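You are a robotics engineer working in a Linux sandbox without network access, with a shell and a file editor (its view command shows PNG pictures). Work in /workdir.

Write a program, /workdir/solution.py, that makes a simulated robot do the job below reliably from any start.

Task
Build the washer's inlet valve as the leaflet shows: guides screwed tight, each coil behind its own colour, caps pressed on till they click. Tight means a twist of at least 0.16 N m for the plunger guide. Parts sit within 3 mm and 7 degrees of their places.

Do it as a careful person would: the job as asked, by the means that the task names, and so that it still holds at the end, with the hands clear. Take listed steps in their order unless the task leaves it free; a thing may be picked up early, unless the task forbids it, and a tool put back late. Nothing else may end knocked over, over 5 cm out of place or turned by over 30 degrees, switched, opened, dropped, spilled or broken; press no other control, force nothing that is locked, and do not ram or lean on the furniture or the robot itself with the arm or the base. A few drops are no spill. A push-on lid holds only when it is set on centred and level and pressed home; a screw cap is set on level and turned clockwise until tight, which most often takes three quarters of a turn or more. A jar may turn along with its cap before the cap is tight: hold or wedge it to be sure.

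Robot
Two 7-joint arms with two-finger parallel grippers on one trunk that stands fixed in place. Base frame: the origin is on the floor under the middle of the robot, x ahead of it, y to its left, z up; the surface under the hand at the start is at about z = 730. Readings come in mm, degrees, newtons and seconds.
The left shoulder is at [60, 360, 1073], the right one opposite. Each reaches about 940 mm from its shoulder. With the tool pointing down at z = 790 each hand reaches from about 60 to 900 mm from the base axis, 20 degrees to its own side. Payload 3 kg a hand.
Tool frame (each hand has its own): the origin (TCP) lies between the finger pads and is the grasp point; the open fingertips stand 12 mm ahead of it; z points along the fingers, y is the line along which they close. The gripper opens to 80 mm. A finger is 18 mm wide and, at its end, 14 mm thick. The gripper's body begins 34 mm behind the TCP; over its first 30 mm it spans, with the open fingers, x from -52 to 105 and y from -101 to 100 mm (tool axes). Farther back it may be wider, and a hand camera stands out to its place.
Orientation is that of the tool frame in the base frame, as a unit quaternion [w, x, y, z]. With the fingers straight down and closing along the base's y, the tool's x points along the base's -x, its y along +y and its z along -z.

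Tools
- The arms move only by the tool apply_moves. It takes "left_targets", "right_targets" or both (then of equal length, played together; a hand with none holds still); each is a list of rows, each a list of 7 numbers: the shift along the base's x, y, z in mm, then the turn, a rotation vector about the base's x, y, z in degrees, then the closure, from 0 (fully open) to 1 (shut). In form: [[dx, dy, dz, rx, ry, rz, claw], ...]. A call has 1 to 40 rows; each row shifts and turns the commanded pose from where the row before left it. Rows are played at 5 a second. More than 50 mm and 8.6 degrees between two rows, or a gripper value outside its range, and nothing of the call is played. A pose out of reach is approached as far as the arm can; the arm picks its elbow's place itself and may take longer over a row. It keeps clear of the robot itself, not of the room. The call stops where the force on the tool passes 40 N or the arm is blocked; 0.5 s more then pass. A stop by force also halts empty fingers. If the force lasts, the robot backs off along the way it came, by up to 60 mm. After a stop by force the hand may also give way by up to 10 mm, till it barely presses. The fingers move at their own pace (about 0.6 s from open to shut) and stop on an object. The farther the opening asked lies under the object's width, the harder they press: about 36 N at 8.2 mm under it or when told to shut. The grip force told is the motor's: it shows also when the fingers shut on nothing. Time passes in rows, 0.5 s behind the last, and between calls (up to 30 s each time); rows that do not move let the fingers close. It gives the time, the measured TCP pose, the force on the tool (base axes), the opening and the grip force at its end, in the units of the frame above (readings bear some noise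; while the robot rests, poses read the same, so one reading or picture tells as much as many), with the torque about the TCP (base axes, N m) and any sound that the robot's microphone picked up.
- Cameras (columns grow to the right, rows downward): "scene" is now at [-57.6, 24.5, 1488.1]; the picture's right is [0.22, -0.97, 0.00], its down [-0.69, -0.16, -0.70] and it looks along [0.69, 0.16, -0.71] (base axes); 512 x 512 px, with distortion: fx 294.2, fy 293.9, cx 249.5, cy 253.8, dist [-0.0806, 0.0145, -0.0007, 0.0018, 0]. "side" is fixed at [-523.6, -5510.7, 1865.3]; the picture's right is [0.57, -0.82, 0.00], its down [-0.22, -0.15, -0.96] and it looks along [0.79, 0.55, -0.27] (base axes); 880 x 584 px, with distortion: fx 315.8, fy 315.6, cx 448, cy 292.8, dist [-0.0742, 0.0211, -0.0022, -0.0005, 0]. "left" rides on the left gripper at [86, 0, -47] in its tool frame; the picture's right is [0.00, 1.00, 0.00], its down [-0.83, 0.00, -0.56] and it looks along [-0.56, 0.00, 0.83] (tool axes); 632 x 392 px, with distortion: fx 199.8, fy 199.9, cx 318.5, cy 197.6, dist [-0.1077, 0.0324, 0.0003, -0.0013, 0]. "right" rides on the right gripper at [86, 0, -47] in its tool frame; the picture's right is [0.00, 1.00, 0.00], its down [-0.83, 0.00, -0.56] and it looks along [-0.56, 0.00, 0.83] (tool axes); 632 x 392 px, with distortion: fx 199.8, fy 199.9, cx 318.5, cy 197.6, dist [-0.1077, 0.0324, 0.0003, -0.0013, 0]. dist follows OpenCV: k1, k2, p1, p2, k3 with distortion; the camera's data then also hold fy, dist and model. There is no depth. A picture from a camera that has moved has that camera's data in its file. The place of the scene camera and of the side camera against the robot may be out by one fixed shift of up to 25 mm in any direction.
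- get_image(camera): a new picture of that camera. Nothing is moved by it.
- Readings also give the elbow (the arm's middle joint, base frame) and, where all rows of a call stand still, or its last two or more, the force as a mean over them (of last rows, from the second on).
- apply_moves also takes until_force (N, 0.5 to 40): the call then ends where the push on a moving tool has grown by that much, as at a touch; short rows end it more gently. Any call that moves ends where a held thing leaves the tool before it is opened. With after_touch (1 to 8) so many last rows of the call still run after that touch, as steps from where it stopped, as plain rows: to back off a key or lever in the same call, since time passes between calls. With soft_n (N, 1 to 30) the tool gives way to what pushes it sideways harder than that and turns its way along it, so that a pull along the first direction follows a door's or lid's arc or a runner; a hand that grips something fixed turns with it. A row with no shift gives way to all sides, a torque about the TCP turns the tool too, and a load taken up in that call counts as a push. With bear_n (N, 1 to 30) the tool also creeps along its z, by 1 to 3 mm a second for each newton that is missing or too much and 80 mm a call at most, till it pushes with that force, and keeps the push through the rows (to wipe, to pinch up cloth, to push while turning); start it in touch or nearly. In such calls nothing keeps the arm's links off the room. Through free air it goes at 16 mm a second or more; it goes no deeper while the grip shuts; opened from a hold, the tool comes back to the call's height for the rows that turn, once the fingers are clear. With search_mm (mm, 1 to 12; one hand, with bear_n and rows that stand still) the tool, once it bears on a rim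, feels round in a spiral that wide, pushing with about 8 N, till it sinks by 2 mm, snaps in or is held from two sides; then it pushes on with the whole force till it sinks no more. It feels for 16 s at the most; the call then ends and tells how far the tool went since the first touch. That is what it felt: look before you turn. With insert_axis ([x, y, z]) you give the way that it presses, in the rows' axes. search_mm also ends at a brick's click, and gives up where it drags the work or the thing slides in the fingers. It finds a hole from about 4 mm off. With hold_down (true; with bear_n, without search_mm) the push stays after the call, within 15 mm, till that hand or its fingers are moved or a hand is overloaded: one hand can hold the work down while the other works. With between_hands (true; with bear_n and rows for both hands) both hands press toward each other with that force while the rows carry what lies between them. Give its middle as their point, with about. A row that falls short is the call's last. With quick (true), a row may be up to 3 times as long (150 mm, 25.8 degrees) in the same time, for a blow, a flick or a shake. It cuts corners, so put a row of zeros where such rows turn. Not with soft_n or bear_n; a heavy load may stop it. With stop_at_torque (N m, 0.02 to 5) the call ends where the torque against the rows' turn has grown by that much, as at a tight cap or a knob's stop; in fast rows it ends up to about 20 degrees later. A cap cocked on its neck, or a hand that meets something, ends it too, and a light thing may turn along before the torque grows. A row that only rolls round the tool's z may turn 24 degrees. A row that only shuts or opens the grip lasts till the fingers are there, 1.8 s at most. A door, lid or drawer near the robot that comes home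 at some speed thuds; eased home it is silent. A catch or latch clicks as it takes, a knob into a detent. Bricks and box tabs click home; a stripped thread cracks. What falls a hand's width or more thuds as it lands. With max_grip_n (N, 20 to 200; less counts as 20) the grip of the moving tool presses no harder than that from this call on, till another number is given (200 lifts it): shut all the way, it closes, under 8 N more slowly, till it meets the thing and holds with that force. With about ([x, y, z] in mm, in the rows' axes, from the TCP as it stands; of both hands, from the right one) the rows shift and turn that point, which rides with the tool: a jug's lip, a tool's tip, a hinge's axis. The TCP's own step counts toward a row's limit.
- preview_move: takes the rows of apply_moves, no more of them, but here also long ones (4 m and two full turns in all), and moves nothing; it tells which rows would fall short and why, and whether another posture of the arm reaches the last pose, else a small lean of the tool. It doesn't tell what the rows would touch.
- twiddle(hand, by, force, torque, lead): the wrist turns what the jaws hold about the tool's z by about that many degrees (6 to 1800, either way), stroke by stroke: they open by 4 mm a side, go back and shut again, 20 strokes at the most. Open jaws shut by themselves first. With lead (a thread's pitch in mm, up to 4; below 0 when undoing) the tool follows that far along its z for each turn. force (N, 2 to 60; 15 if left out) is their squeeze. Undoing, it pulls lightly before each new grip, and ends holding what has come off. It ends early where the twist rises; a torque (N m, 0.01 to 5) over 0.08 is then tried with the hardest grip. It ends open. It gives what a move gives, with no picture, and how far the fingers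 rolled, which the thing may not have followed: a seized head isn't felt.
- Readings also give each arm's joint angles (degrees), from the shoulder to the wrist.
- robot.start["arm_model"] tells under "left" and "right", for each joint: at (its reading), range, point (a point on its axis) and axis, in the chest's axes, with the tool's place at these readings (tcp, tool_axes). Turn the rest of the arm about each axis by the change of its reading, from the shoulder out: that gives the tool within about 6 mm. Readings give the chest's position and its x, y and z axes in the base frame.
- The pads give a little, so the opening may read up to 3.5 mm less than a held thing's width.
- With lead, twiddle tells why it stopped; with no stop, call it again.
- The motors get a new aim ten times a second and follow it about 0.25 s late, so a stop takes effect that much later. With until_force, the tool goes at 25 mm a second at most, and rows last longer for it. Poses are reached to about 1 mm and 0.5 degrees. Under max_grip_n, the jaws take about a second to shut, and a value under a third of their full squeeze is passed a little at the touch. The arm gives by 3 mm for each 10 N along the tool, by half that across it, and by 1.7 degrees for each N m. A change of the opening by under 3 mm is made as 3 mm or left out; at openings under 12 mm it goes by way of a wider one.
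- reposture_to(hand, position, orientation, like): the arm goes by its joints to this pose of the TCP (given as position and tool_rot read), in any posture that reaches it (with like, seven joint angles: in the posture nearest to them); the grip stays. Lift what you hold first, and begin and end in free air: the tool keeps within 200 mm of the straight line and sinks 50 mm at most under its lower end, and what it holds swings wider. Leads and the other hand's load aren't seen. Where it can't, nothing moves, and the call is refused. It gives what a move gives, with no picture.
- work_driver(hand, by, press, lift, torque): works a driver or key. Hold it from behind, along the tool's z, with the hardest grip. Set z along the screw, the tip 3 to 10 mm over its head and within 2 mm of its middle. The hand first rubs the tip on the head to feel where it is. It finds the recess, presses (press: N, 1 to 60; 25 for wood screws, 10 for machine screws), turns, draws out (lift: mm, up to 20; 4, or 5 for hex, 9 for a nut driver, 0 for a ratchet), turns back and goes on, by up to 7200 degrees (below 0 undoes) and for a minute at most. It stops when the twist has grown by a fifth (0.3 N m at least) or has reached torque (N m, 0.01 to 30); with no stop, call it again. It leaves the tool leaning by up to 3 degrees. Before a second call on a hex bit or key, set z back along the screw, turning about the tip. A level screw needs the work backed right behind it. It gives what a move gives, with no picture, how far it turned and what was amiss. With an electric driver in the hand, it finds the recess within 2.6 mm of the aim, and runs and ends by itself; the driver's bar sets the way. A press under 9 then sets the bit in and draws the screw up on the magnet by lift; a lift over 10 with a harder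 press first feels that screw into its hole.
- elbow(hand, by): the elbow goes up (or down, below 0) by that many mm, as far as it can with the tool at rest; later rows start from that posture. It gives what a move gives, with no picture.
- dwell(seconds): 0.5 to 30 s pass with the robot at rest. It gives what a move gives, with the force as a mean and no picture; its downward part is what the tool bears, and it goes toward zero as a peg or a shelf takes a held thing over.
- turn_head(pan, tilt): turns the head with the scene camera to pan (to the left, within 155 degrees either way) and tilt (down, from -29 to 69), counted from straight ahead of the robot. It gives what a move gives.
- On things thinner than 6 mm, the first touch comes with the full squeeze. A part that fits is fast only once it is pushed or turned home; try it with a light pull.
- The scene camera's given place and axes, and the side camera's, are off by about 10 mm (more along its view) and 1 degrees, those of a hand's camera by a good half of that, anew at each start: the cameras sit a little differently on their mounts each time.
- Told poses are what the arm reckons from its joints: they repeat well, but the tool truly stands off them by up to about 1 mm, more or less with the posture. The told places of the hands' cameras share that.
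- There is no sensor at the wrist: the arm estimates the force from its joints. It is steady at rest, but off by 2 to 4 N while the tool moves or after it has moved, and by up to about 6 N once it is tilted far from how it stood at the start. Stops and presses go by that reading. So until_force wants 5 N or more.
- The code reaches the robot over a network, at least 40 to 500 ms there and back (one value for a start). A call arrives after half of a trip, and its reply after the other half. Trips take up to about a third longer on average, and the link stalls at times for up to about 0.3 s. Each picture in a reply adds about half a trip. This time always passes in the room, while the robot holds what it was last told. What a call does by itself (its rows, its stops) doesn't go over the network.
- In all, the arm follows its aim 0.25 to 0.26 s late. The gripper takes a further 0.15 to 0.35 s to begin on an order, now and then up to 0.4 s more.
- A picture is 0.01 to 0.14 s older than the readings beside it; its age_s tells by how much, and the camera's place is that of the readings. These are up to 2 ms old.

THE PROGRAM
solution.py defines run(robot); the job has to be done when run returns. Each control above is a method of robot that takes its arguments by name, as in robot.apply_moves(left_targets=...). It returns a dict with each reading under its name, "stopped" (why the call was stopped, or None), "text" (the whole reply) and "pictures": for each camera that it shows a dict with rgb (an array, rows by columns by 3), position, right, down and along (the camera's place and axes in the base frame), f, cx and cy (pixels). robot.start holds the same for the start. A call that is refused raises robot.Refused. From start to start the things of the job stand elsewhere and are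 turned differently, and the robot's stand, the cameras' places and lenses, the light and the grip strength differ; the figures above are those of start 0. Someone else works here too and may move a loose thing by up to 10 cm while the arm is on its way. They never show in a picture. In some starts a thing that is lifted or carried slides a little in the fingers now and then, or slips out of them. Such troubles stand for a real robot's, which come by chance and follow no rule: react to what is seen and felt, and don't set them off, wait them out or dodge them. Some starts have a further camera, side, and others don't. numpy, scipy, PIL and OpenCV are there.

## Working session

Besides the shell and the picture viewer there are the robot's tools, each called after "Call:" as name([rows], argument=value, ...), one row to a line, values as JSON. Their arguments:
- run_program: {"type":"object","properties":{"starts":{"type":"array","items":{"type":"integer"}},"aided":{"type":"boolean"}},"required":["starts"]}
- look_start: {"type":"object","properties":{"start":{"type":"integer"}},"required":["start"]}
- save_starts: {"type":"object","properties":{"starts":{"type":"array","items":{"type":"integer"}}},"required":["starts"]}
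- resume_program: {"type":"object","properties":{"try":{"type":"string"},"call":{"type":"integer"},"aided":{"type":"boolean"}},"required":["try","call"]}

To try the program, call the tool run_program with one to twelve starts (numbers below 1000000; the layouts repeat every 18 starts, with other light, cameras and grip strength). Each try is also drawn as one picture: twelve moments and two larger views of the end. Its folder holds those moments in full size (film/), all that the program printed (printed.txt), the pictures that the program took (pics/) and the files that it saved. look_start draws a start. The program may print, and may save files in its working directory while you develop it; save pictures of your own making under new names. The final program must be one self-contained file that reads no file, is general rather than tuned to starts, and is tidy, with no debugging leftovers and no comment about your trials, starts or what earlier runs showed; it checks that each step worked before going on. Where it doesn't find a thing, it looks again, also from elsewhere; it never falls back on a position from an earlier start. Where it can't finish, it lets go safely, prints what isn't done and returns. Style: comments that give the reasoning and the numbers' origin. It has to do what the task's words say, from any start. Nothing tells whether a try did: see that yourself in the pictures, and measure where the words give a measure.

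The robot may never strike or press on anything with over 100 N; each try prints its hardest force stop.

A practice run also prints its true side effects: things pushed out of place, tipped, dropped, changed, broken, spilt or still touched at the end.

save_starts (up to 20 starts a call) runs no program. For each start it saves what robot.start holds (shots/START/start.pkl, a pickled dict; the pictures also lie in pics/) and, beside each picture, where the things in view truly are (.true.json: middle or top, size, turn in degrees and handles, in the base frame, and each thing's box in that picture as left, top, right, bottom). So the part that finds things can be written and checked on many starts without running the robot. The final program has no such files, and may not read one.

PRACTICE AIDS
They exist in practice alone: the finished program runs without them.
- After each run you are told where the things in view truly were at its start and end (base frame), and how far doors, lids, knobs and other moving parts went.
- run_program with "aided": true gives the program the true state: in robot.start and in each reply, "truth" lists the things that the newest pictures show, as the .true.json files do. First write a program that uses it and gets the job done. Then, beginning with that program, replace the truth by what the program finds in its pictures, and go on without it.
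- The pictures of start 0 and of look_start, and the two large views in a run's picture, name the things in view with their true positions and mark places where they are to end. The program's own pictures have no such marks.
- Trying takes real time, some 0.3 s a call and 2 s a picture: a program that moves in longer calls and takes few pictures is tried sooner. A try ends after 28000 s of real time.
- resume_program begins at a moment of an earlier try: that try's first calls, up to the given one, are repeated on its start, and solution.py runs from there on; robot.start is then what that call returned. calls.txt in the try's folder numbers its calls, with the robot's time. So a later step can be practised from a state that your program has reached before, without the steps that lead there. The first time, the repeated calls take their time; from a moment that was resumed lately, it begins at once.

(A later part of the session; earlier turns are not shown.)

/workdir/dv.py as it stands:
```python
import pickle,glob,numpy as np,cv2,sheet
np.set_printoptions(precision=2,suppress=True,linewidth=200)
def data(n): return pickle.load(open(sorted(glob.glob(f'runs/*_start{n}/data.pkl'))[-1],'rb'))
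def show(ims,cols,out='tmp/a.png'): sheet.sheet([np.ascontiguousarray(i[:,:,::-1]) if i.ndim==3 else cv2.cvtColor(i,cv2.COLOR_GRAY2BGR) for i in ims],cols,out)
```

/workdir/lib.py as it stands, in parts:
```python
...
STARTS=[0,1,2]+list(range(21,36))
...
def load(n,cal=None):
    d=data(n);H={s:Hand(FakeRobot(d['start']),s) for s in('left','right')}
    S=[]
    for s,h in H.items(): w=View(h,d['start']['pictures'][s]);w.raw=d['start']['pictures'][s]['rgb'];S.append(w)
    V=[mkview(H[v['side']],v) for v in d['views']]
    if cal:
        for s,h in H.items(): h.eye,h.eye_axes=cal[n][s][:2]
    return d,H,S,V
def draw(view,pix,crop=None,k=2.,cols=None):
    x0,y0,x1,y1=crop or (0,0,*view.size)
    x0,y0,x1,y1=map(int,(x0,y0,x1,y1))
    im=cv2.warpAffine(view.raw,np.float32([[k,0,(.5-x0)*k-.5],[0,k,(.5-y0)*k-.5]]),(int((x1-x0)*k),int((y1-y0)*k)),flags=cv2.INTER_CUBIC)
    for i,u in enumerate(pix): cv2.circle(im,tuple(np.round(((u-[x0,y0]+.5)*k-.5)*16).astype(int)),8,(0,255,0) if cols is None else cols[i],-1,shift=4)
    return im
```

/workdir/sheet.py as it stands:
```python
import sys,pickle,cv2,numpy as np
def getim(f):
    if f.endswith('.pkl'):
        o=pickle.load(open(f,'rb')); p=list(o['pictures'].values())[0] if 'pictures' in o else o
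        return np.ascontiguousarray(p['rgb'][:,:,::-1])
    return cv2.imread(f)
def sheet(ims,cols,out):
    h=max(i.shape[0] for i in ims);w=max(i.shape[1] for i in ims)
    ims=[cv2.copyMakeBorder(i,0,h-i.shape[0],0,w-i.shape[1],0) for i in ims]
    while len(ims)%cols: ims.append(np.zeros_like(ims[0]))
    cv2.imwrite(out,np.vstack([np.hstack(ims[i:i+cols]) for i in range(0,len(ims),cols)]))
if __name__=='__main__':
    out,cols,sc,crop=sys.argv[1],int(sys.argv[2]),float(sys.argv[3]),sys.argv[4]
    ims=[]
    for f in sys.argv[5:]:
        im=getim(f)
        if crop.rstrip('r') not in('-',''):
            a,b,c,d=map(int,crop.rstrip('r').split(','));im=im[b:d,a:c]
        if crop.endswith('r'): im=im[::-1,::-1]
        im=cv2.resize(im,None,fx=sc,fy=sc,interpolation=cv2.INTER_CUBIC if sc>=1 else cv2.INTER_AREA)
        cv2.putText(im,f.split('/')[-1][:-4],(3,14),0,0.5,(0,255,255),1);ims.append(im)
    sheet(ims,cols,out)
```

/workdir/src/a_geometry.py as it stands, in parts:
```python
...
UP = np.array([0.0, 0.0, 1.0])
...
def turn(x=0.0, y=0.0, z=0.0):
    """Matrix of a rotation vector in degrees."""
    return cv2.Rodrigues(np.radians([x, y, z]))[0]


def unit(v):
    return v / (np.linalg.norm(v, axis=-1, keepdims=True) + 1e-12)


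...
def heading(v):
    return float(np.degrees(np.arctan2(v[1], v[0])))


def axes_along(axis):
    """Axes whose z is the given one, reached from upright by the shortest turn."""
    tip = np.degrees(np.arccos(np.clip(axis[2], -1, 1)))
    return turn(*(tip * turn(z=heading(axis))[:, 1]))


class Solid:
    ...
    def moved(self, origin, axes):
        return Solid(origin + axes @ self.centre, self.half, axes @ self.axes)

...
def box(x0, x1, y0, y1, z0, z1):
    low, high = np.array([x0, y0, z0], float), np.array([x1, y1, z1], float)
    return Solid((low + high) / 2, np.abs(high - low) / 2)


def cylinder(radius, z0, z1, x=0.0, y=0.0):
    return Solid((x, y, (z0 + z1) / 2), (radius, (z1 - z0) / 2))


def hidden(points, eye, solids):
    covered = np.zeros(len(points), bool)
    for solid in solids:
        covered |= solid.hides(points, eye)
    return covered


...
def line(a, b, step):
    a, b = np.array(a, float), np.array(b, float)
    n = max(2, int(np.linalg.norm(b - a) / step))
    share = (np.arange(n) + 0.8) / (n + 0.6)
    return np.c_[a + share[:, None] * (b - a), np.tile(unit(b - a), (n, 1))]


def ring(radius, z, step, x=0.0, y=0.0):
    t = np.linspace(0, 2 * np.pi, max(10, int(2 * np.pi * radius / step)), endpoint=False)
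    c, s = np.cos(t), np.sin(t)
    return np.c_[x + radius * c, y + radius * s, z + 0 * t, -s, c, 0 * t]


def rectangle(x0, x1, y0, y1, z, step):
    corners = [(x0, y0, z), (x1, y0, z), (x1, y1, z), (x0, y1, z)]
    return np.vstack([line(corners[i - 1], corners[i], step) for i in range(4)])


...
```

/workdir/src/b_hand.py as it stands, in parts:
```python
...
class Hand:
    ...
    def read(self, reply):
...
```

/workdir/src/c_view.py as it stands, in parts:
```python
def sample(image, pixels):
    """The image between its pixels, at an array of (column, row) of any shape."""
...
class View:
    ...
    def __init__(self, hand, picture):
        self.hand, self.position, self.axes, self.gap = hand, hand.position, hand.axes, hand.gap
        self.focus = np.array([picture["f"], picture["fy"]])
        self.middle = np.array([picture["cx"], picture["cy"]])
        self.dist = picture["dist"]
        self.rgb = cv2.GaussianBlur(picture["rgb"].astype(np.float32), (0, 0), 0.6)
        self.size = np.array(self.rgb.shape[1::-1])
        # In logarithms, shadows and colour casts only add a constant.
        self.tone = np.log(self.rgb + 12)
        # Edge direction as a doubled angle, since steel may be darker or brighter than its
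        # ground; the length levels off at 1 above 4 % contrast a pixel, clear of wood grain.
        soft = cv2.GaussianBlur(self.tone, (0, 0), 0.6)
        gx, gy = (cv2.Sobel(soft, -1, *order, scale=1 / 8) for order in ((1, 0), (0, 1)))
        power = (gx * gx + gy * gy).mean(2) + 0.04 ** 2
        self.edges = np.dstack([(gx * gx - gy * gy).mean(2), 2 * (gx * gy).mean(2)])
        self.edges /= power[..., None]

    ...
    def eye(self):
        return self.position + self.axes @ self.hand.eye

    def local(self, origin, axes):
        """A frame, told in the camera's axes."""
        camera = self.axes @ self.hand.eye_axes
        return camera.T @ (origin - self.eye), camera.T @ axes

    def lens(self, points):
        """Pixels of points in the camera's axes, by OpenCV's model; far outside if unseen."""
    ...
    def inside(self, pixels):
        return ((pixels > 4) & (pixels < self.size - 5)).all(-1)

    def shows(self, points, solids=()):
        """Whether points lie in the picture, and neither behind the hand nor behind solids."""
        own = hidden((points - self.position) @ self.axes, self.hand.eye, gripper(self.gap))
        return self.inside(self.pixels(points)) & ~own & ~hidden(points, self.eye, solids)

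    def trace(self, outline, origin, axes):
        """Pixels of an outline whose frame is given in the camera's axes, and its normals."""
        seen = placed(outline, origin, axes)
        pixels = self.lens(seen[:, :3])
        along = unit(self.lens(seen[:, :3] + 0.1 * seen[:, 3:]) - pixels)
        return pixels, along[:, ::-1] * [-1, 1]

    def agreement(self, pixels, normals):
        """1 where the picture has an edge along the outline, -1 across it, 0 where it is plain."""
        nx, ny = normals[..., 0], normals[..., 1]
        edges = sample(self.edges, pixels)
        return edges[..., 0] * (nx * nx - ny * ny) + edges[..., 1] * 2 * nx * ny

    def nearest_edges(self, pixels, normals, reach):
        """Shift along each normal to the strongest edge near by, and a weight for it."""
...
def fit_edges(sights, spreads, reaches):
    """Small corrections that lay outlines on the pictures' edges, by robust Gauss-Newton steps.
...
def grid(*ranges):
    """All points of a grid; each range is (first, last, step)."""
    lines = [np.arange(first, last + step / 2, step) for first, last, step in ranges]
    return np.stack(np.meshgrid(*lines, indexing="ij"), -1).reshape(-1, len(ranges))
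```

View /workdir/tmp/a.png

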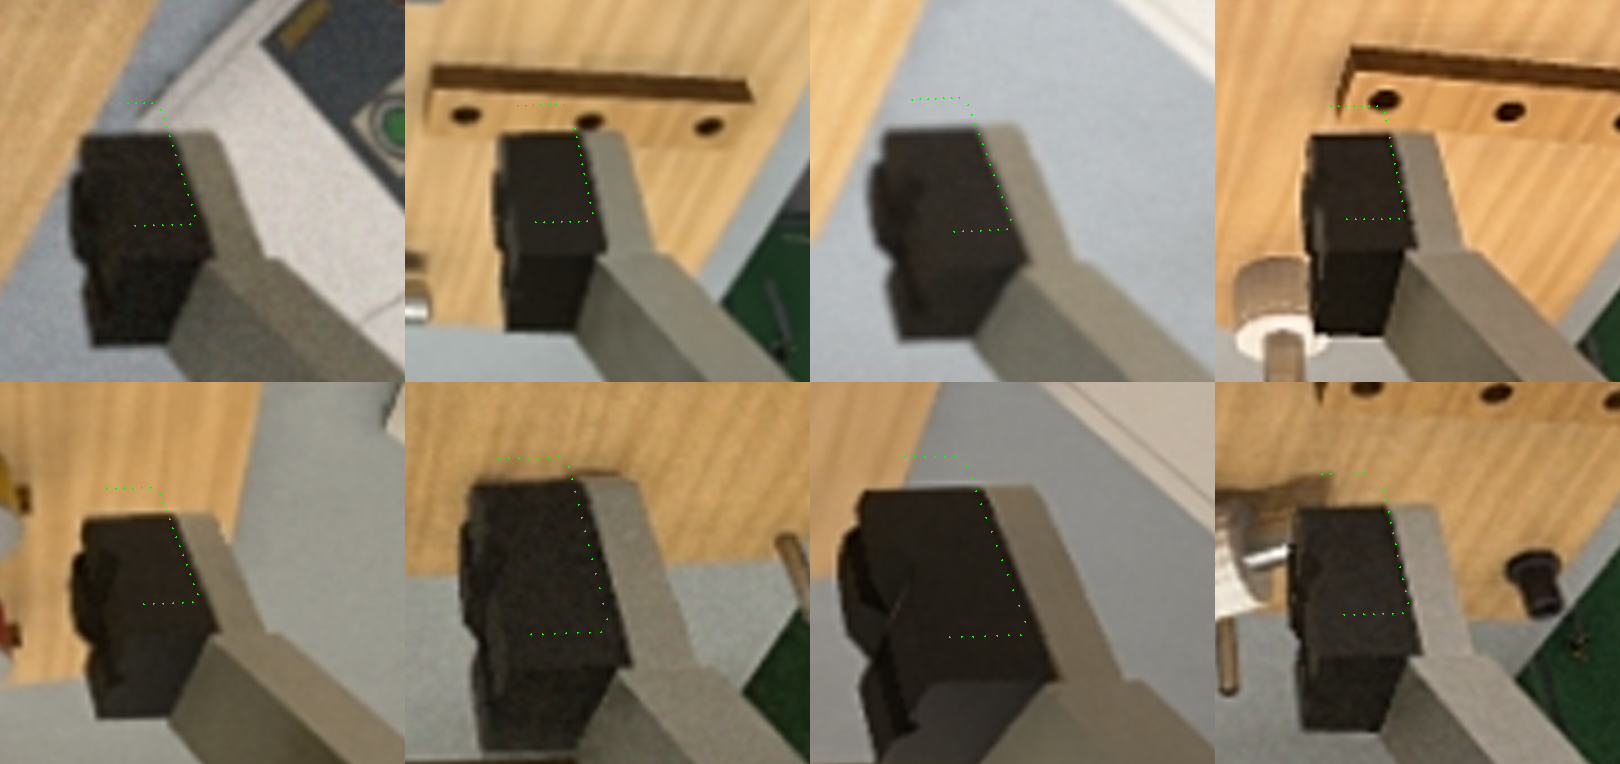

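```bash
cd /workdir && cat > tmp/geo2.py <<'E'
import sys;sys.path.insert(0,'.')
from lib import *
from scipy.optimize import least_squares
cal=pickle.load(open('tmp/cal0.pkl','rb'))
W=[]
for n in STARTS:
    d,H,S,V=load(n,cal);W+=[v for v in V if v.tag=='cal']
    for v in W: v.edges=v.tone=None
def pieces(gap,p):
    x,tip,back,t,t2,xb=p;out=[]
    for s in(-1,1):
        g=gap/2
        out+=[line((x,s*(g+2.5),tip),(x,s*(g+12),tip),1.2),line((x,s*(g+9),back),(x,s*(g+3),back),1),line((xb,s*(g+7),back),(xb,s*(g+2),back),1)]
        out+=[line((x,s*(g+t),8),(x,s*(g+t),-5),1.5),line((x,s*(g+t2),8),(x,s*(g+t2),-5),1.5)]
    return out
p=np.array([9,9.2,-6.6,9.2,14,-9])
def px(v,o): return v.trace(o,*v.local(v.position,v.axes))
for reach in(4,3,2,2):
    obs=[]
    for v in W:
        u,nn=px(v,np.vstack(pieces(v.gap,p)));sh,w=v.nearest_edges(u,nn,reach);obs.append((u+nn*sh[:,None],nn,w))
    f=lambda p:np.concatenate([((px(v,np.vstack(pieces(v.gap,p)))[0]-u)*nn).sum(1)*w for v,(u,nn,w) in zip(W,obs)])
    r=least_squares(f,p,loss='cauchy',f_scale=1,max_nfev=5);p=r.x;print(p,np.median(abs(r.fun)))
ims=[]
for v in W[1::23]:
    u,_=px(v,np.vstack(pieces(v.gap,p)));c=u[len(u)//2:].mean(0);ims.append(draw(v,u,(c[0]-35,c[1]-35,c[0]+55,c[1]+50),4.5))
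show(ims[:8],4)
E
python3 tmp/geo2.py
```

```text
[ 9.01  8.62 -6.72  9.32 14.2  -8.09] 0.5782887718172032
[ 9.03  8.57 -6.72  9.31 14.19 -8.08] 0.5584481926470085
[ 9.05  8.55 -6.73  9.3  14.17 -8.08] 0.5156969590122489
[ 9.06  8.55 -6.72  9.29 14.17 -8.09] 0.5160667894643935
```

View /workdir/tmp/a.png

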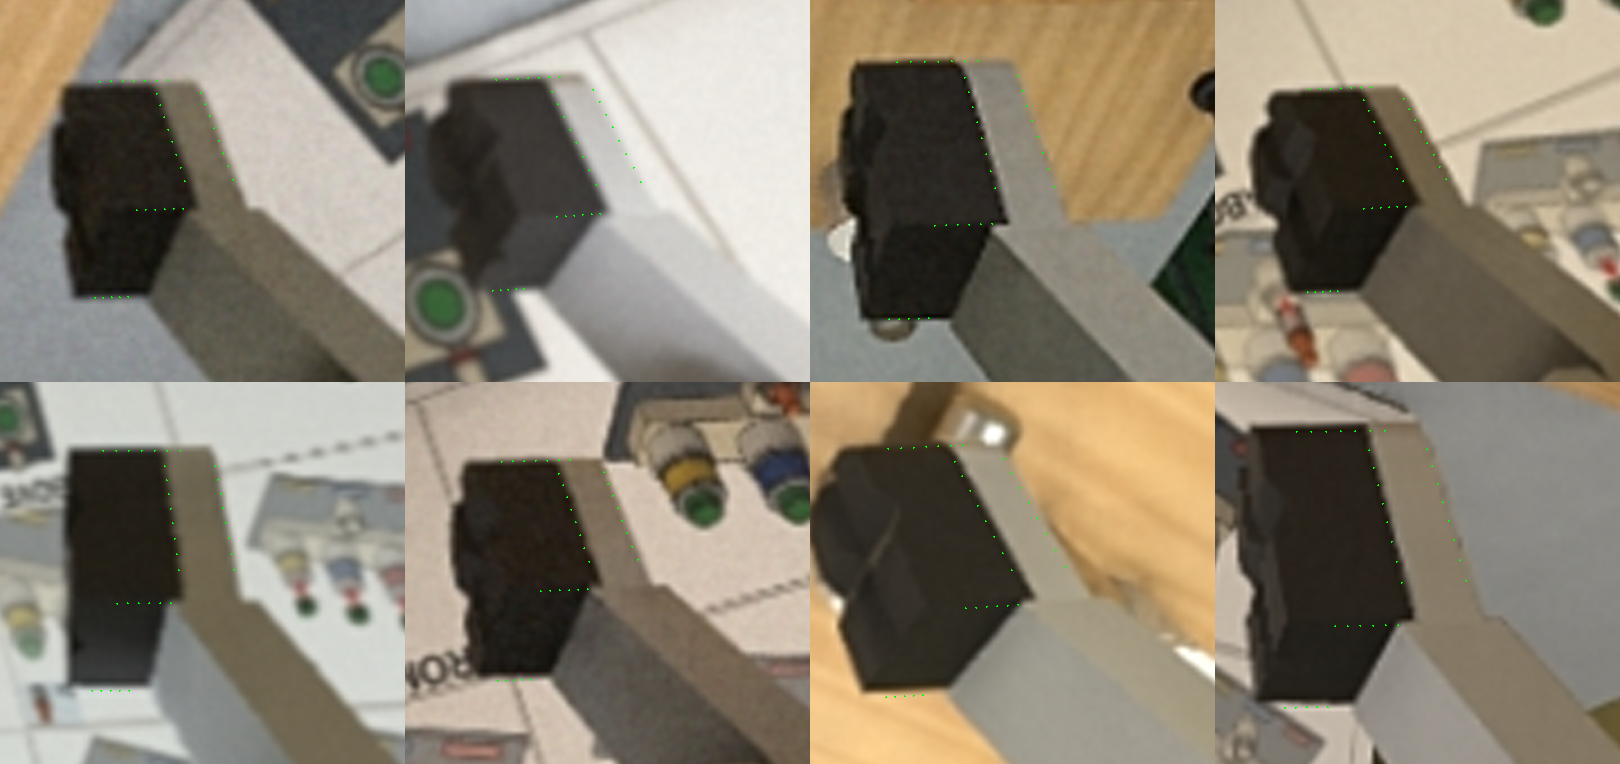

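```bash
cd /workdir && python3 - <<'E'
s=open('src/c_view.py').read()
s=s.replace('''    def agreement(self, pixels, normals):
        """1 where the picture has an edge along the outline, -1 across it, 0 where it is plain."""
        nx, ny = normals[..., 0], normals[..., 1]
        edges = sample(self.edges, pixels)
        return edges[..., 0] * (nx * nx - ny * ny) + edges[..., 1] * 2 * nx * ny
''','''    def agreement(self, outline, shifts=np.zeros((1, 3))):
        """For each shift and outline point: 1 on an edge that runs along, -1 across, 0 on none."""
        origin, axes = self.local(np.zeros(3), np.eye(3))
        nx, ny = self.trace(outline, origin, axes)[1].T
        points = np.float32(origin + outline[:, :3] @ axes.T) + np.float32(shifts @ axes.T)[:, None]
        edges = sample(self.edges, self.lens(points))
        return edges[..., 0] * (nx * nx - ny * ny) + edges[..., 1] * 2 * nx * ny
''')
s=s.replace('''        self.focus = np.array([picture["f"], picture["fy"]])
        self.middle = np.array([picture["cx"], picture["cy"]])
        self.dist = picture["dist"]
''','''        self.focus = np.float32([picture["f"], picture["fy"]])
        self.middle = np.float32([picture["cx"], picture["cy"]])
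        self.dist = np.float32(picture["dist"])
''')
s=s.replace('''    def trace(self''','''    def seen(self, outline, solids=()):
        return outline[self.shows(outline[:, :3], solids)]

    def trace(self''')
open('src/c_view.py','w').write(s)
E
cat > src/d_bench.py <<'E'


# The hand in the tool frame. The task gives the fingers' size and the body's span; the rest is
# measured in the hand camera's own pictures.
TIP = 12.4


def gripper(gap):
    solids = [box(-32, 32, -101, 101, -100, -34)]
    for s in (-1, 1):
        solids += [box(-9.5, 9.5, s * (gap / 2 - 1), s * (gap / 2 + 15), -7, 9.5),
                   box(-10, 10, s * (gap / 2 + 7), s * (gap / 2 + 26), -20, -7),
                   box(-11, 11, s * (gap / 2 + 7), s * (gap / 2 + 32), -34, -20)]
    return solids


def pad_outline(gap):
    """The fingertips' edges on the camera's side; the black pad ends 9.3 mm from its face."""
    edges = []
    for s in (-1, 1):
        y = s * (gap / 2 + np.array([2.5, 7, 9.3, 14.2]))
        edges += [line((9, y[0], 8.6), (9, y[3], 8.6), 1.5),
                  line((9, y[0], -6.7), (9, y[2], -6.7), 1.5),
                  line((-8.1, y[0], -6.7), (-8.1, y[1], -6.7), 1.2),
                  line((9, y[2], 8), (9, y[2], -6), 1.5), line((9, y[3], 8), (9, y[3], -6), 2.5)]
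    return np.vstack(edges)


# The bench, measured in pictures. Its frame lies on the board under the middle seat, with x from
# the inlet toward the seats. The leaflet puts each coil behind the label of its colour.
SEATS = {"red": 64.0, "blue": 0.0, "yellow": -64.0}
INLET = -58.0
TABLE, PLATE, BLOCK = -10.0, 8.0, 30.0
VALVE = ([box(-96, 40, -100, 100, 0, PLATE), box(-21.6, 21.6, -87.6, 87.6, 0, BLOCK),
          box(-46, 0, -12, 12, 0, BLOCK - 2), cylinder(15, 0, 42, INLET)]
         + [cylinder(16, 0, 38, 0, y) for y in SEATS.values()]
         + [box(0, 48, y - 7, y + 7, PLATE, 26) for y in SEATS.values()])
BOARD = box(-241, 99, -330, 330, TABLE, 0)
RACK = box(-215, -97, 136, 164, 0, 12.5)
VALVE_OUTLINE = np.vstack(
    [rectangle(-96, 40, -100, 100, PLATE, 7), rectangle(-21.6, 21.6, -87.6, 87.6, BLOCK, 4),
     ring(10.7, 42.4, 3, INLET)]
    + [rectangle(-92, -77.8, y - 21, y + 21, PLATE + 1, 4.5) for y in SEATS.values()])


class Bench:
    """Where the board with the valve body stands."""

    def __init__(self, origin, yaw):
        self.origin, self.yaw = np.array(origin, float), yaw

    @property
    def axes(self):
        return turn(z=self.yaw)

    def at(self, x, y, z=0.0):
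        return self.origin + self.axes @ [x, y, z]

    def local(self, points):
        return (points - self.origin) @ self.axes

    def placed(self, solids):
        return [solid.moved(self.origin, self.axes) for solid in solids]

    def ground(self, points):
        """Height of what a loose part would rest on: table, board, rack or base plate."""
        p = self.local(points)
        height = np.full(p.shape[:-1], TABLE)
        for solid in (BOARD, RACK, VALVE[0]):
            over = (np.abs(p - solid.centre) < solid.half)[..., :2].all(-1)
            height[over] = solid.centre[2] + solid.half[2]
        return self.origin[2] + height


def find_bench(views, board_height):
    """Looks for the valve's three coloured labels on their grey plate, in plan views of 2 mm cells."""
    labels = np.full((18, 106, 3), (200, 150, 90), np.float32)
    labels[5:, 3:103] = 90, 98, 115
    for y, colour in zip(SEATS.values(), ((215, 70, 65), (70, 115, 190), (215, 200, 80))):
        labels[7:14, int(y / 2) + 43:int(y / 2) + 64] = colour
    labels = np.log(cv2.GaussianBlur(labels, (0, 0), 0.8) + 12)
    corner = np.array([-105, -105, PLATE])
    cells = grid((200, 1000, 2), (-600, 600, 2), (board_height + PLATE,) * 2 + (1,))
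    best, bench = 0.6, None
    for view in views:
        for yaw in range(-40, 41, 5):
            points = cells.reshape(401, 601, 3) @ turn(z=yaw).T
            pixels = view.pixels(points)
            plan = sample(view.tone, np.clip(pixels, 0, view.size - 1))
            plan -= 0.7 * plan.mean(2, keepdims=True)
            likeness = cv2.matchTemplate(
                plan, labels - 0.7 * labels.mean(2, keepdims=True), cv2.TM_CCOEFF_NORMED)
            likeness *= view.inside(pixels)[9:-8, 53:-52]
            if likeness.max() > best:
                best = likeness.max()
                found = points[np.unravel_index(likeness.argmax(), likeness.shape)]
                bench = Bench(found - turn(z=yaw) @ corner, yaw)
    DEBUG["likeness"] = best
    return bench


def centre_on_pads(hand, views):
    """Shifts the camera's mount until the fingertips are seen where they are."""
    shifts = grid((-16, 16, 0.8), (-16, 16, 0.8), (-28, 28, 1.6)) @ hand.eye_axes.T
    score = sum(v.agreement(placed(pad_outline(v.gap)[::2], v.position, v.axes),
                            -shifts @ v.axes.T).mean(1) for v in views)
    hand.eye = hand.eye + shifts[score.argmax()]


def valve_agreement(bench, views, shifts=np.zeros((1, 3))):
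    outline = placed(VALVE_OUTLINE[::5], bench.origin, bench.axes)
    return np.hstack([v.agreement(v.seen(outline, bench.placed(VALVE)), shifts)
                      for v in views]).mean(1)


def centre_on_valve(bench, views):
    """Covers the error of an uncalibrated camera: some 20 mm and a few degrees."""
    shifts = grid((-24, 24, 2), (-24, 24, 2), (-12, 12, 2))
    yaws = bench.yaw + np.arange(-4, 5, 2)
    scores = np.array([valve_agreement(Bench(bench.origin, y), views, shifts) for y in yaws])
    i, j = np.unravel_index(scores.argmax(), scores.shape)
    bench.origin, bench.yaw = bench.origin + shifts[j], yaws[i]


def calibrate(bench, hands, views):
    """Fits the bench's place and both cameras' mounts to the valve's and fingertips' edges."""
    def frame(view, origin, axes, on_bench):
        origin, axes = view.local(origin, axes)
        first = 4 + 6 * hands.index(view.hand)

        def corrected(x):
            shift, spin = (x[:3], x[3]) if on_bench else (np.zeros(3), 0)
            back = turn(*x[first + 3:first + 6]).T
            return back @ (origin + axes @ shift - x[first:first + 3]), back @ axes @ turn(z=spin)
        return corrected

    for reaches in ((5, 4, 3), (2, 1.5)):
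        sights = []
        for view in views:
            points = placed(VALVE_OUTLINE, bench.origin, bench.axes)[:, :3]
            near = np.linalg.norm(points - view.eye, axis=1) < 330
            outline = VALVE_OUTLINE[near & view.shows(points, bench.placed(VALVE))]
            sights += [(view, outline, frame(view, bench.origin, bench.axes, True)),
                       (view, pad_outline(view.gap), frame(view, view.position, view.axes, False))]
        x = fit_edges(sights, [5, 5, 5, 2] + [3, 3, 3, 1, 1, 1] * len(hands), reaches)
        bench.origin, bench.yaw = bench.at(*x[:3]), bench.yaw + x[3]
        for hand, fix in zip(hands, x[4:].reshape(-1, 6)):
            hand.eye = hand.eye + hand.eye_axes @ fix[:3]
            hand.eye_axes = hand.eye_axes @ turn(*fix[3:])
E
sed -i 's/^exec(/DEBUG={}\nexec(/' lib.py
cat > tmp/cal1.py <<'E'
import sys;sys.path.insert(0,'.')
from lib import *
c0=pickle.load(open('tmp/cal0.pkl','rb'));cal={};D=[]
sub=eval(sys.argv[1])
for n in STARTS:
    d,H,S,V=load(n);O=np.r_[d['valve'][:2],740.];t=time.time()
    b=find_bench(S,740);e=b.origin-O,b.yaw;t1=time.time()
    V=[V[i] for i in sub]+[V[i+11] for i in sub]
    for h in H.values(): centre_on_pads(h,[v for v in V if v.hand is h][:3])
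    centre_on_valve(b,V[:2]);e2=b.origin-O;t2=time.time()
    calibrate(b,list(H.values()),V)
    dd=np.r_[b.origin-O,b.yaw,H['left'].eye-c0[n]['left'][0],H['right'].eye-c0[n]['right'][0]];D.append(dd)
    if len(sys.argv)>2: print(n,'%.2f'%DEBUG['likeness'],*e,e2,dd,valve_agreement(b,V[:2]),np.diff([t,t1,t2,time.time()]))
    cal[n]={s:(h.eye,h.eye_axes) for s,h in H.items()};cal[n]['bench']=(b.origin,b.yaw)
print(sub,np.mean(D,0),np.std(D,0))
if len(sys.argv)>2: pickle.dump(cal,open('tmp/cal1.pkl','wb'))
E
python3 tmp/cal1.py "[1,2,0,3,4,5,6,7,8,9,10]" v & python3 tmp/cal1.py "[1,2,5,7,8,10]"; wait
```

```text
[1, 2, 5, 7, 8, 10] [ 0.93 -0.27  0.07 -0.02 -0.18  0.24 -0.23  0.15 -0.28  0.01] [0.16 0.43 0.23 0.06 0.38 0.5  0.39 0.57 0.37 0.59]
0 0.91 [ 5. -3.  0.] 0 [ 1. -1.  0.] [ 0.89  0.14 -0.11  0.01  0.01 -0.69  0.06  0.05 -0.31  0.11] [0.79] [1.94 1.24 0.43]
1 0.86 [1. 3. 0.] 0 [ 1. -1.  0.] [ 1.2  -0.07  0.44  0.01  0.08  0.48 -0.46  0.54 -0.36 -0.36] [0.82] [2.07 0.89 0.44]
2 0.92 [ 5. -5.  0.] 0 [-1. -1.  2.] [ 0.71 -0.26 -0.21  0.01 -0.31  0.78 -0.01  0.12 -0.22  0.12] [0.8] [1.95 0.89 0.45]
21 0.91 [3. 1. 0.] 0 [-1. -1.  0.] [ 0.72 -0.57  0.04 -0.   -0.43  0.82 -0.56 -0.44 -0.39 -0.39] [0.82] [1.91 0.61 0.46]
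22 0.90 [-5.  5.  0.] 0 [ 1. -1. -2.] [ 0.94 -0.5   0.13 -0.05 -0.34  0.27 -0.72 -0.39 -0.08  0.  ] [0.78] [1.92 1.18 0.48]
23 0.89 [  3. -17.   0.] 0 [ 1. -1.  0.] [ 0.66  0.22 -0.11  0.06 -0.29 -0.22 -0.83  1.01 -0.69  1.01] [0.77] [1.93 1.07 0.47]
24 0.80 [-3.  3.  0.] 0 [ 1. -1.  0.] [ 1.11 -0.3  -0.01  0.04 -0.31  0.29 -0.03  1.24 -0.41  0.34] [0.84] [2.03 0.98 0.43]
25 0.90 [9. 7. 0.] 0 [-1. -1.  0.] [ 0.83 -0.17  0.3  -0.07 -0.19 -0.42  0.3  -0.82 -0.18 -1.14] [0.84] [2.15 0.79 0.44]
26 0.91 [-3. -3.  0.] 0 [ 1. -1.  0.] [ 0.98 -0.25 -0.12 -0.05 -0.02  0.92  0.35 -0.32  0.72  0.01] [0.83] [1.99 1.01 0.43]
27 0.93 [-5.  5.  0.] 0 [1. 1. 0.] [ 0.9   0.72  0.15  0.03 -0.07  0.23 -0.29  0.07 -0.81 -0.41] [0.81] [2.15 0.9  0.44]
28 0.93 [ 3. -3.  0.] 0 [ 1. -1.  0.] [ 0.84 -0.61 -0.42 -0.04 -0.42 -0.17  0.3   0.78 -0.14  0.27] [0.83] [2.1  0.98 0.46]
29 0.92 [-1. -9.  0.] 0 [1. 1. 0.] [ 1.09 -0.03 -0.09  0.03  0.14 -0.72  0.07  0.01 -0.54 -0.21] [0.8] [2.25 0.69 0.44]
30 0.90 [1. 1. 0.] 0 [ 1. -3. -2.] [ 1.   -0.18 -0.01 -0.   -1.23  0.2  -1.03  0.3  -0.63  0.31] [0.78] [2.15 0.97 0.44]
31 0.90 [-11.  -1.   0.] 0 [3. 1. 0.] [ 0.88 -0.61 -0.06 -0.11  0.38 -0.13 -0.5   0.09 -0.35 -0.27] [0.8] [2.06 0.86 0.44]
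32 0.89 [-1.  9.  0.] 0 [1. 1. 0.] [ 0.85 -0.1  -0.46 -0.1  -0.26  0.3  -0.24 -0.28 -0.09  0.47] [0.8] [2.15 0.92 0.44]
33 0.89 [-3.  3.  0.] 0 [ 1. -1.  0.] [ 1.01 -0.36 -0.06  0.01  0.18  0.12 -0.51  0.06 -0.12  0.34] [0.8] [1.97 1.02 0.52]
34 0.93 [7. 1. 0.] 0 [3. 1. 0.] [ 0.91  0.1   0.14  0.04 -0.51  0.01 -0.5   0.58  0.23  0.37] [0.85] [1.9  0.79 0.58]
35 0.92 [-3. -3.  0.] 0 [ 1. -1. -2.] [ 0.87 -0.17 -0.23 -0.    0.01  0.61  0.32  0.42 -0.1   0.47] [0.81] [1.9  0.6  0.45]
[1, 2, 0, 3, 4, 5, 6, 7, 8, 9, 10] [ 0.91 -0.17 -0.04 -0.01 -0.2   0.15 -0.24  0.17 -0.25  0.06] [0.14 0.32 0.22 0.05 0.34 0.47 0.41 0.52 0.34 0.46]
```

```bash
cd /workdir && python3 - <<'E'
from lib import *
import sheet
fs=['005_start8/dia0','005_start8/dia2','005_start8/fil0','005_start8/fil2','005_start8/coil0','005_start8/coil2','005_start8/cap0','005_start8/lgui0','005_start8/lgui2','005_start8/gui0','005_start8/plu0','005_start8/lplu0']
ims=[]
for f in fs:
    im=sheet.getim(f'runs/{f}.pkl');im=im[197-75:197+75,318-75:318+75][::-1,::-1]
    im=cv2.resize(im,None,fx=3,fy=3,interpolation=cv2.INTER_CUBIC);cv2.putText(im,f[11:],(3,14),0,.5,(0,255,255));ims.append(im)
sheet.sheet(ims,4,'tmp/a.png')
E
```

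```text
(no output)
```

View /workdir/tmp/a.png

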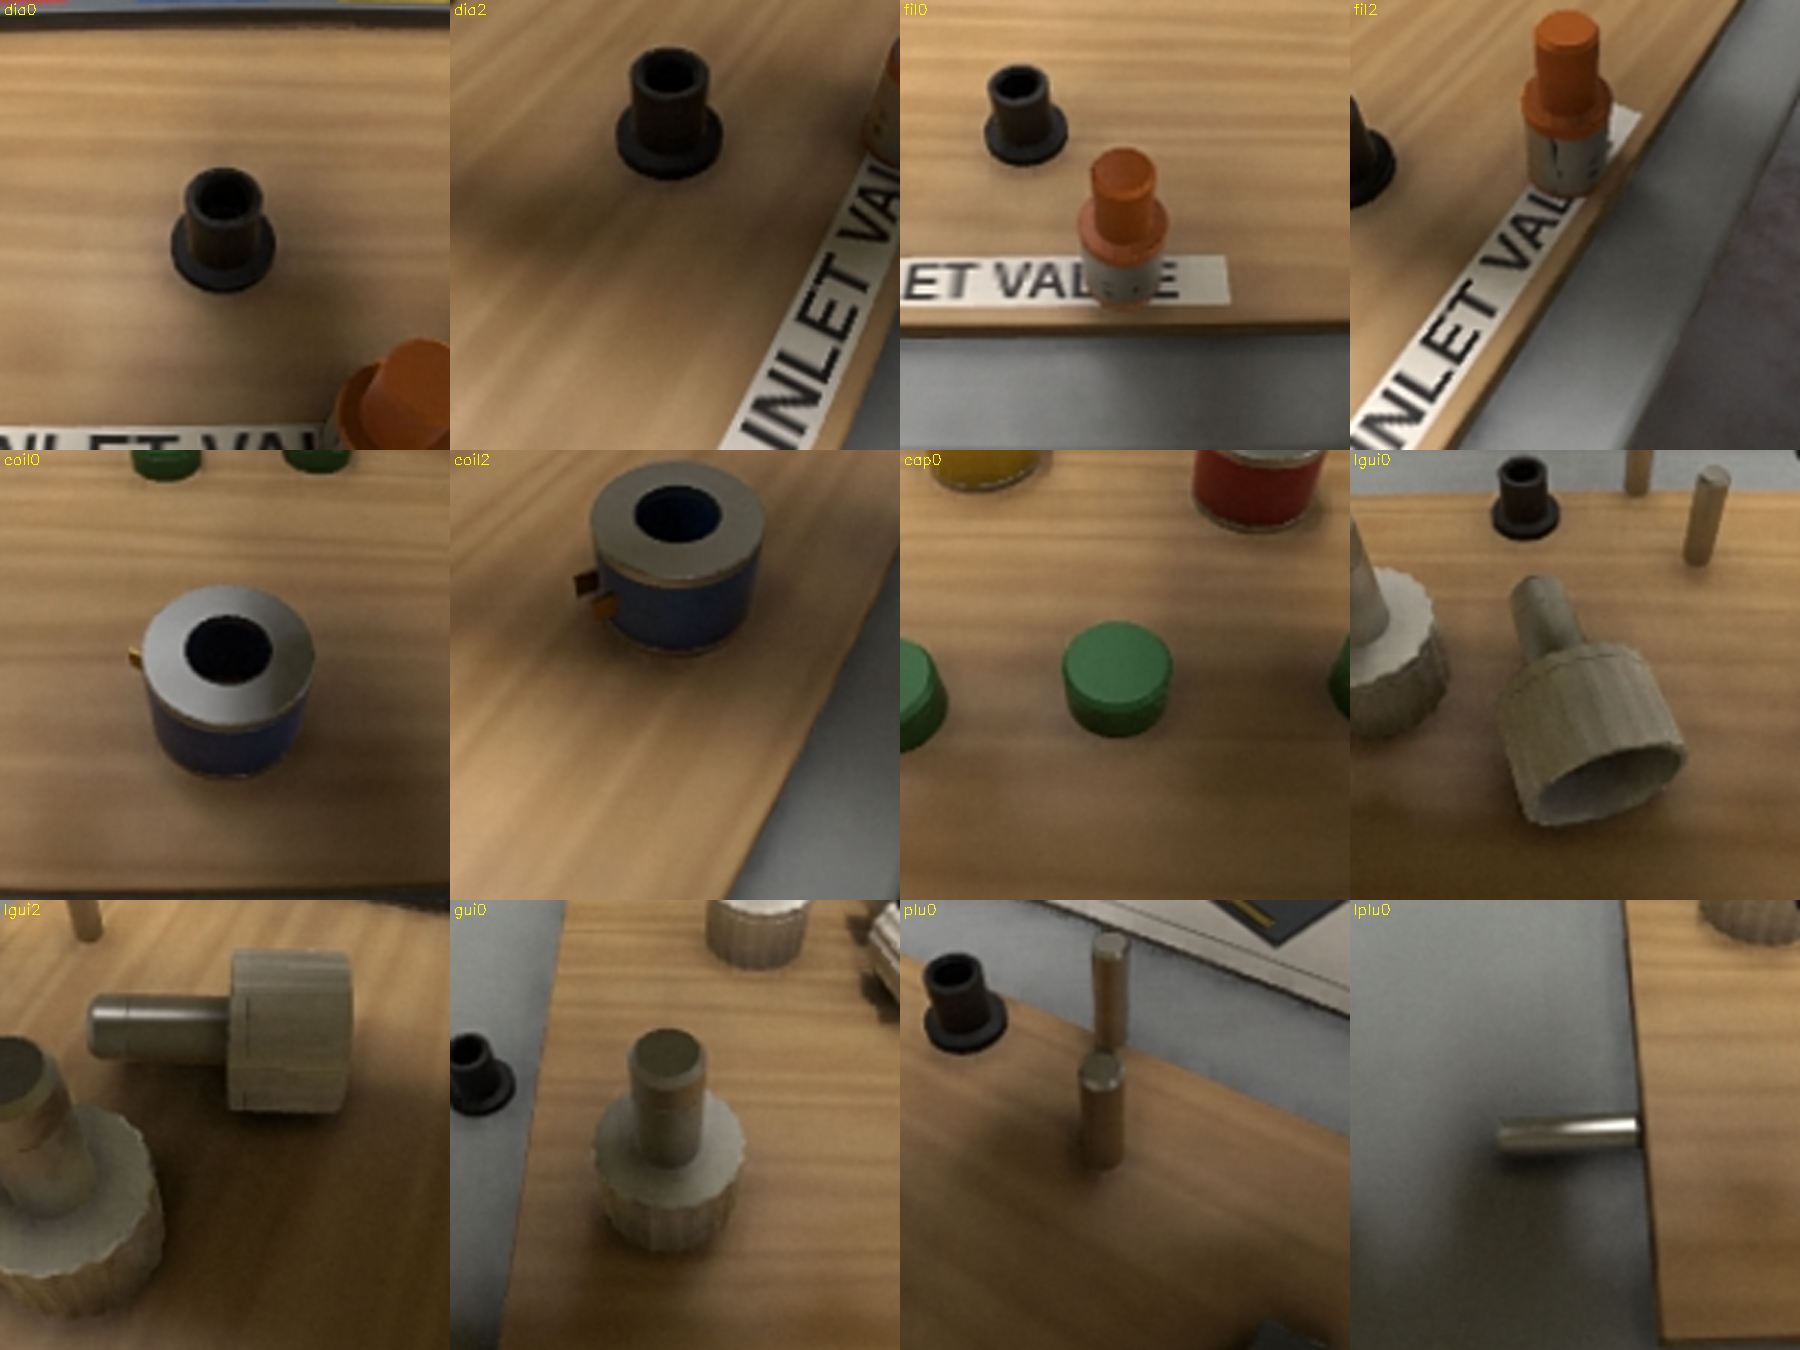

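```bash
cd /workdir
cat > src/e_parts.py <<'E'


class Kind:
    """A part's shape: cylinders (radius, from, to) and bore mouths (radius, height) over its foot."""

    def __init__(self, name, cylinders, mouths=(), lying=90.0):
        self.name, self.lying = name, lying
        self.height = max(top for _, _, top in cylinders)
        self.radius = max(radius for radius, _, _ in cylinders)
        self.size = np.hypot(self.radius, self.height / 2)
        self.cylinders = np.array(cylinders, float) - [0, self.height / 2, self.height / 2]
        self.solids = [cylinder(*c) for c in self.cylinders]
        rims = [(r, z) for r, *ends in self.cylinders for z in ends
                if not any(r < wider and low <= z <= high for wider, low, high in self.cylinders)]
        rims += [(r, z - self.height / 2) for r, z in mouths]
        self.rims = np.vstack([ring(r, z, 2.0) for r, z in rims])

    def rest_height(self, tilt):
        """Height of the middle over the lowest point."""
        radius, ends = self.cylinders[:, :1], self.cylinders[:, 1:]
        return np.max(radius * np.sin(np.radians(tilt)) - ends * np.cos(np.radians(tilt)))


DIAPHRAGM = Kind("diaphragm", [(12.5, 0, 3), (8.5, 3, 22)], [(5.7, 22)], lying=103)
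PLUNGER = Kind("plunger", [(5, 0, 36)])
GUIDE = Kind("guide", [(19.6, 0, 27), (9, 27, 61)], [(17, 0)])
COIL = Kind("coil", [(18, 0, 26)], [(9.5, 0), (9.5, 26)])
CAP = Kind("cap", [(12, 0, 13)], [(9.2, 0)])
FILTER = Kind("filter", [(9.7, 0, 24), (10, 24, 28), (6.5, 28, 44)])


class Part:
    def __init__(self, kind, centre, axis=UP):
        self.kind, self.centre, self.axis = kind, np.array(centre, float), np.array(axis, float)
        self.axes = axes_along(self.axis)
        self.tilt = float(np.degrees(np.arccos(np.clip(self.axis[2], -1, 1))))
        self.solids = [solid.moved(self.centre, self.axes) for solid in kind.solids]

    def at(self, height):
        """The point of the axis so high over the foot."""
        return self.centre + (height - self.kind.height / 2) * self.axis

    def outline(self, eye):
        """The rims and the cylinders' contours that this eye can see."""
        eye = (eye - self.centre) @ self.axes
        edges = [self.kind.rims]
        for radius, low, high in self.kind.cylinders:
            if np.hypot(*eye[:2]) > radius + 5:
                graze = np.degrees(np.arccos(radius / np.hypot(*eye[:2])))
                for angle in np.radians(heading(eye) + np.array([-graze, graze])):
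                    x, y = radius * np.cos(angle), radius * np.sin(angle)
                    edges.append(line((x, y, low), (x, y, high), 2.0))
        edges = np.vstack(edges)
        return placed(edges[~hidden(edges[:, :3], eye, self.kind.solids)], self.centre, self.axes)
E
cat >> lib.py <<'E'
def kind_of(name):
    for k,K in (('cap',CAP),('guide',GUIDE),('plunger',PLUNGER),('coil',COIL),('filter',FILTER),('diaphragm',DIAPHRAGM)):
        if k in name: return K
def truths(V):
    T={}
    for v in V:
        for t in v.truth or []: T[(t['name'],tuple(np.round(np.array(t['centre'])/1)))]=t
    return list(T.values())
def true_part(t):
    K=kind_of(t['name']);c=np.array(t['centre'],float)
    if K is COIL: c=c-2.5*turn(z=t['yaw'])[:,1]
    return Part(K,c)
CAL=pickle.load(open('/workdir/tmp/cal1.pkl','rb'))
def scene(n):
    d,H,S,V=load(n,CAL);return Bench(*CAL[n]['bench']),V,truths(V)
E
cat > tmp/geo3.py <<'E'
import sys;sys.path.insert(0,'.')
from lib import *
items={}
for n in STARTS[::2]:
    b,V,T=scene(n)
    for t in T:
        if t['tilt']>3: continue
        p=true_part(t);c0=p.centre.copy();p=Part(p.kind,[*p.centre[:2],t['foot_top_z'][0]+p.kind.height/2]);W=[v for v in V if np.linalg.norm(v.eye-p.centre)<270 and v.shows(p.centre[None])[0]]
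        if len(W)<3: continue
        ss=[]
        for v in W:
            o=v.seen(p.outline(v.eye));t0,R0=v.local(np.zeros(3),np.eye(3));ss.append((v,o,lambda x,t0=t0,R0=R0:(t0+R0[:,:2]@x,R0)))
        x=fit_edges(ss,[2,2],(2.5,1.5));p=Part(p.kind,p.centre+[*x,0])
        items.setdefault(p.kind.name,[]).append((p,W,p.centre-c0))
    for v in V: v.edges=v.tone=None
# pooled gradient map in (r,z): mean over the near side rim points / contour
ims=[]
for name,L in items.items():
    K=L[0][0].kind;print(name,len(L),np.mean([l[2] for l in L],0),np.std([l[2] for l in L],0))
    rims={'diaphragm':[(12.5,0),(12.5,3),(8.5,22),(5.7,22)],'plunger':[(5,0),(5,36)],'guide':[(19.6,0),(19.6,27),(9,27),(9,61),(7.2,62)],'coil':[(18,0),(18,26),(9.5,26)],'cap':[(12,0),(12,13)],'filter':[(9.7,0),(10,24),(10,28),(6.5,44)]}[name]
    for r,z in rims:
        ss=[]
        for p,W,_ in L:
            for v in W:
                o=ring(r,0,2);wp=o[:,:3]+p.at(z);ok=v.shows(wp+[0,0,.3],p.solids)
                t0,R0=v.local(p.at(z),np.eye(3));ss.append((v,o[ok],lambda x,t0=t0,R0=R0:(t0+R0[:,2]*x[1],R0@np.diag([1+x[0]/r]*2+[1]))))
        x=fit_edges(ss,[1,1],(1.5,1.5,1.2));print('  rim',r,z,'->',x+[r,z])
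    for r,lo,hi in K.cylinders:
        ss=[]
        for p,W,_ in L:
            for v in W:
                o=p.outline(v.eye);o=o[(abs(o[:,5])>.9)&(o[:,2]-p.centre[2]>lo)&(o[:,2]-p.centre[2]<hi)];o=v.seen(o);o[:,:3]-=p.centre
                t0,R0=v.local(p.centre,np.eye(3));ss.append((v,o,lambda x,t0=t0,R0=R0:(t0,R0@np.diag([1+x[0]/r]*2+[1]))))
        print('  side',r,'->',r+fit_edges(ss,[1],(1.5,1.5)))
    for p,W,_ in L[:2]:
        v=min(W,key=lambda v:np.linalg.norm(v.eye-p.centre)/(.3+np.hypot(*unit(v.eye-p.centre)[:2])));u=v.pixels(p.outline(v.eye)[:,:3]);c=v.pixels(p.centre);R=np.abs(u-c).max()+5
        ims.append(draw(v,u,(c[0]-R,c[1]-R,c[0]+R,c[1]+R),150/R))
show(ims,6)
E
python3 tmp/geo3.py
```

```text
diaphragm 12 [ 0.1  -0.22  0.  ] [0.26 0.22 0.  ]
  rim 12.5 0 -> [12.23  2.17]
  rim 12.5 3 -> [12.45  3.1 ]
  rim 8.5 22 -> [ 8.07 21.92]
  rim 5.7 22 -> [ 6.45 23.97]
  side 12.5 -> [12.13]
  side 8.5 -> [8.18]
plunger 12 [ 0.32 -0.01  0.  ] [0.47 0.32 0.  ]
  rim 5 0 -> [4.81 1.56]
  rim 5 36 -> [ 3.99 36.37]
  side 5.0 -> [4.86]
coil 17 [ 0.33 -0.21  0.  ] [0.39 0.23 0.  ]
  rim 18 0 -> [17.73 -0.05]
  rim 18 26 -> [17.76 25.96]
  rim 9.5 26 -> [ 8.7  26.28]
  side 18.0 -> [17.6]
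filter 4 [0.13 0.17 0.  ] [0.2  0.15 0.  ]
  rim 9.7 0 -> [9.74 1.57]
  rim 10 24 -> [ 9.91 23.39]
  rim 10 28 -> [ 9.91 26.44]
  rim 6.5 44 -> [ 6.45 43.69]
  side 9.7 -> [9.65]
  side 10.0 -> [9.88]
  side 6.5 -> [6.52]
cap 13 [ 0.16 -0.19  0.5 ] [0.17 0.3  0.  ]
  rim 12 0 -> [11.83  0.6 ]
  rim 12 13 -> [11.31 13.71]
  side 12.0 -> [12.]
guide 13 [ 0.27 -0.18 -0.5 ] [0.2  0.35 0.  ]
  rim 19.6 0 -> [19.55  0.25]
  rim 19.6 27 -> [19.72 27.38]
  rim 9 27 -> [ 8.28 27.55]
  rim 9 61 -> [ 8.63 60.63]
  rim 7.2 62 -> [ 6.9 62.8]
  side 19.6 -> [19.49]
  side 9.0 -> [8.31]
```

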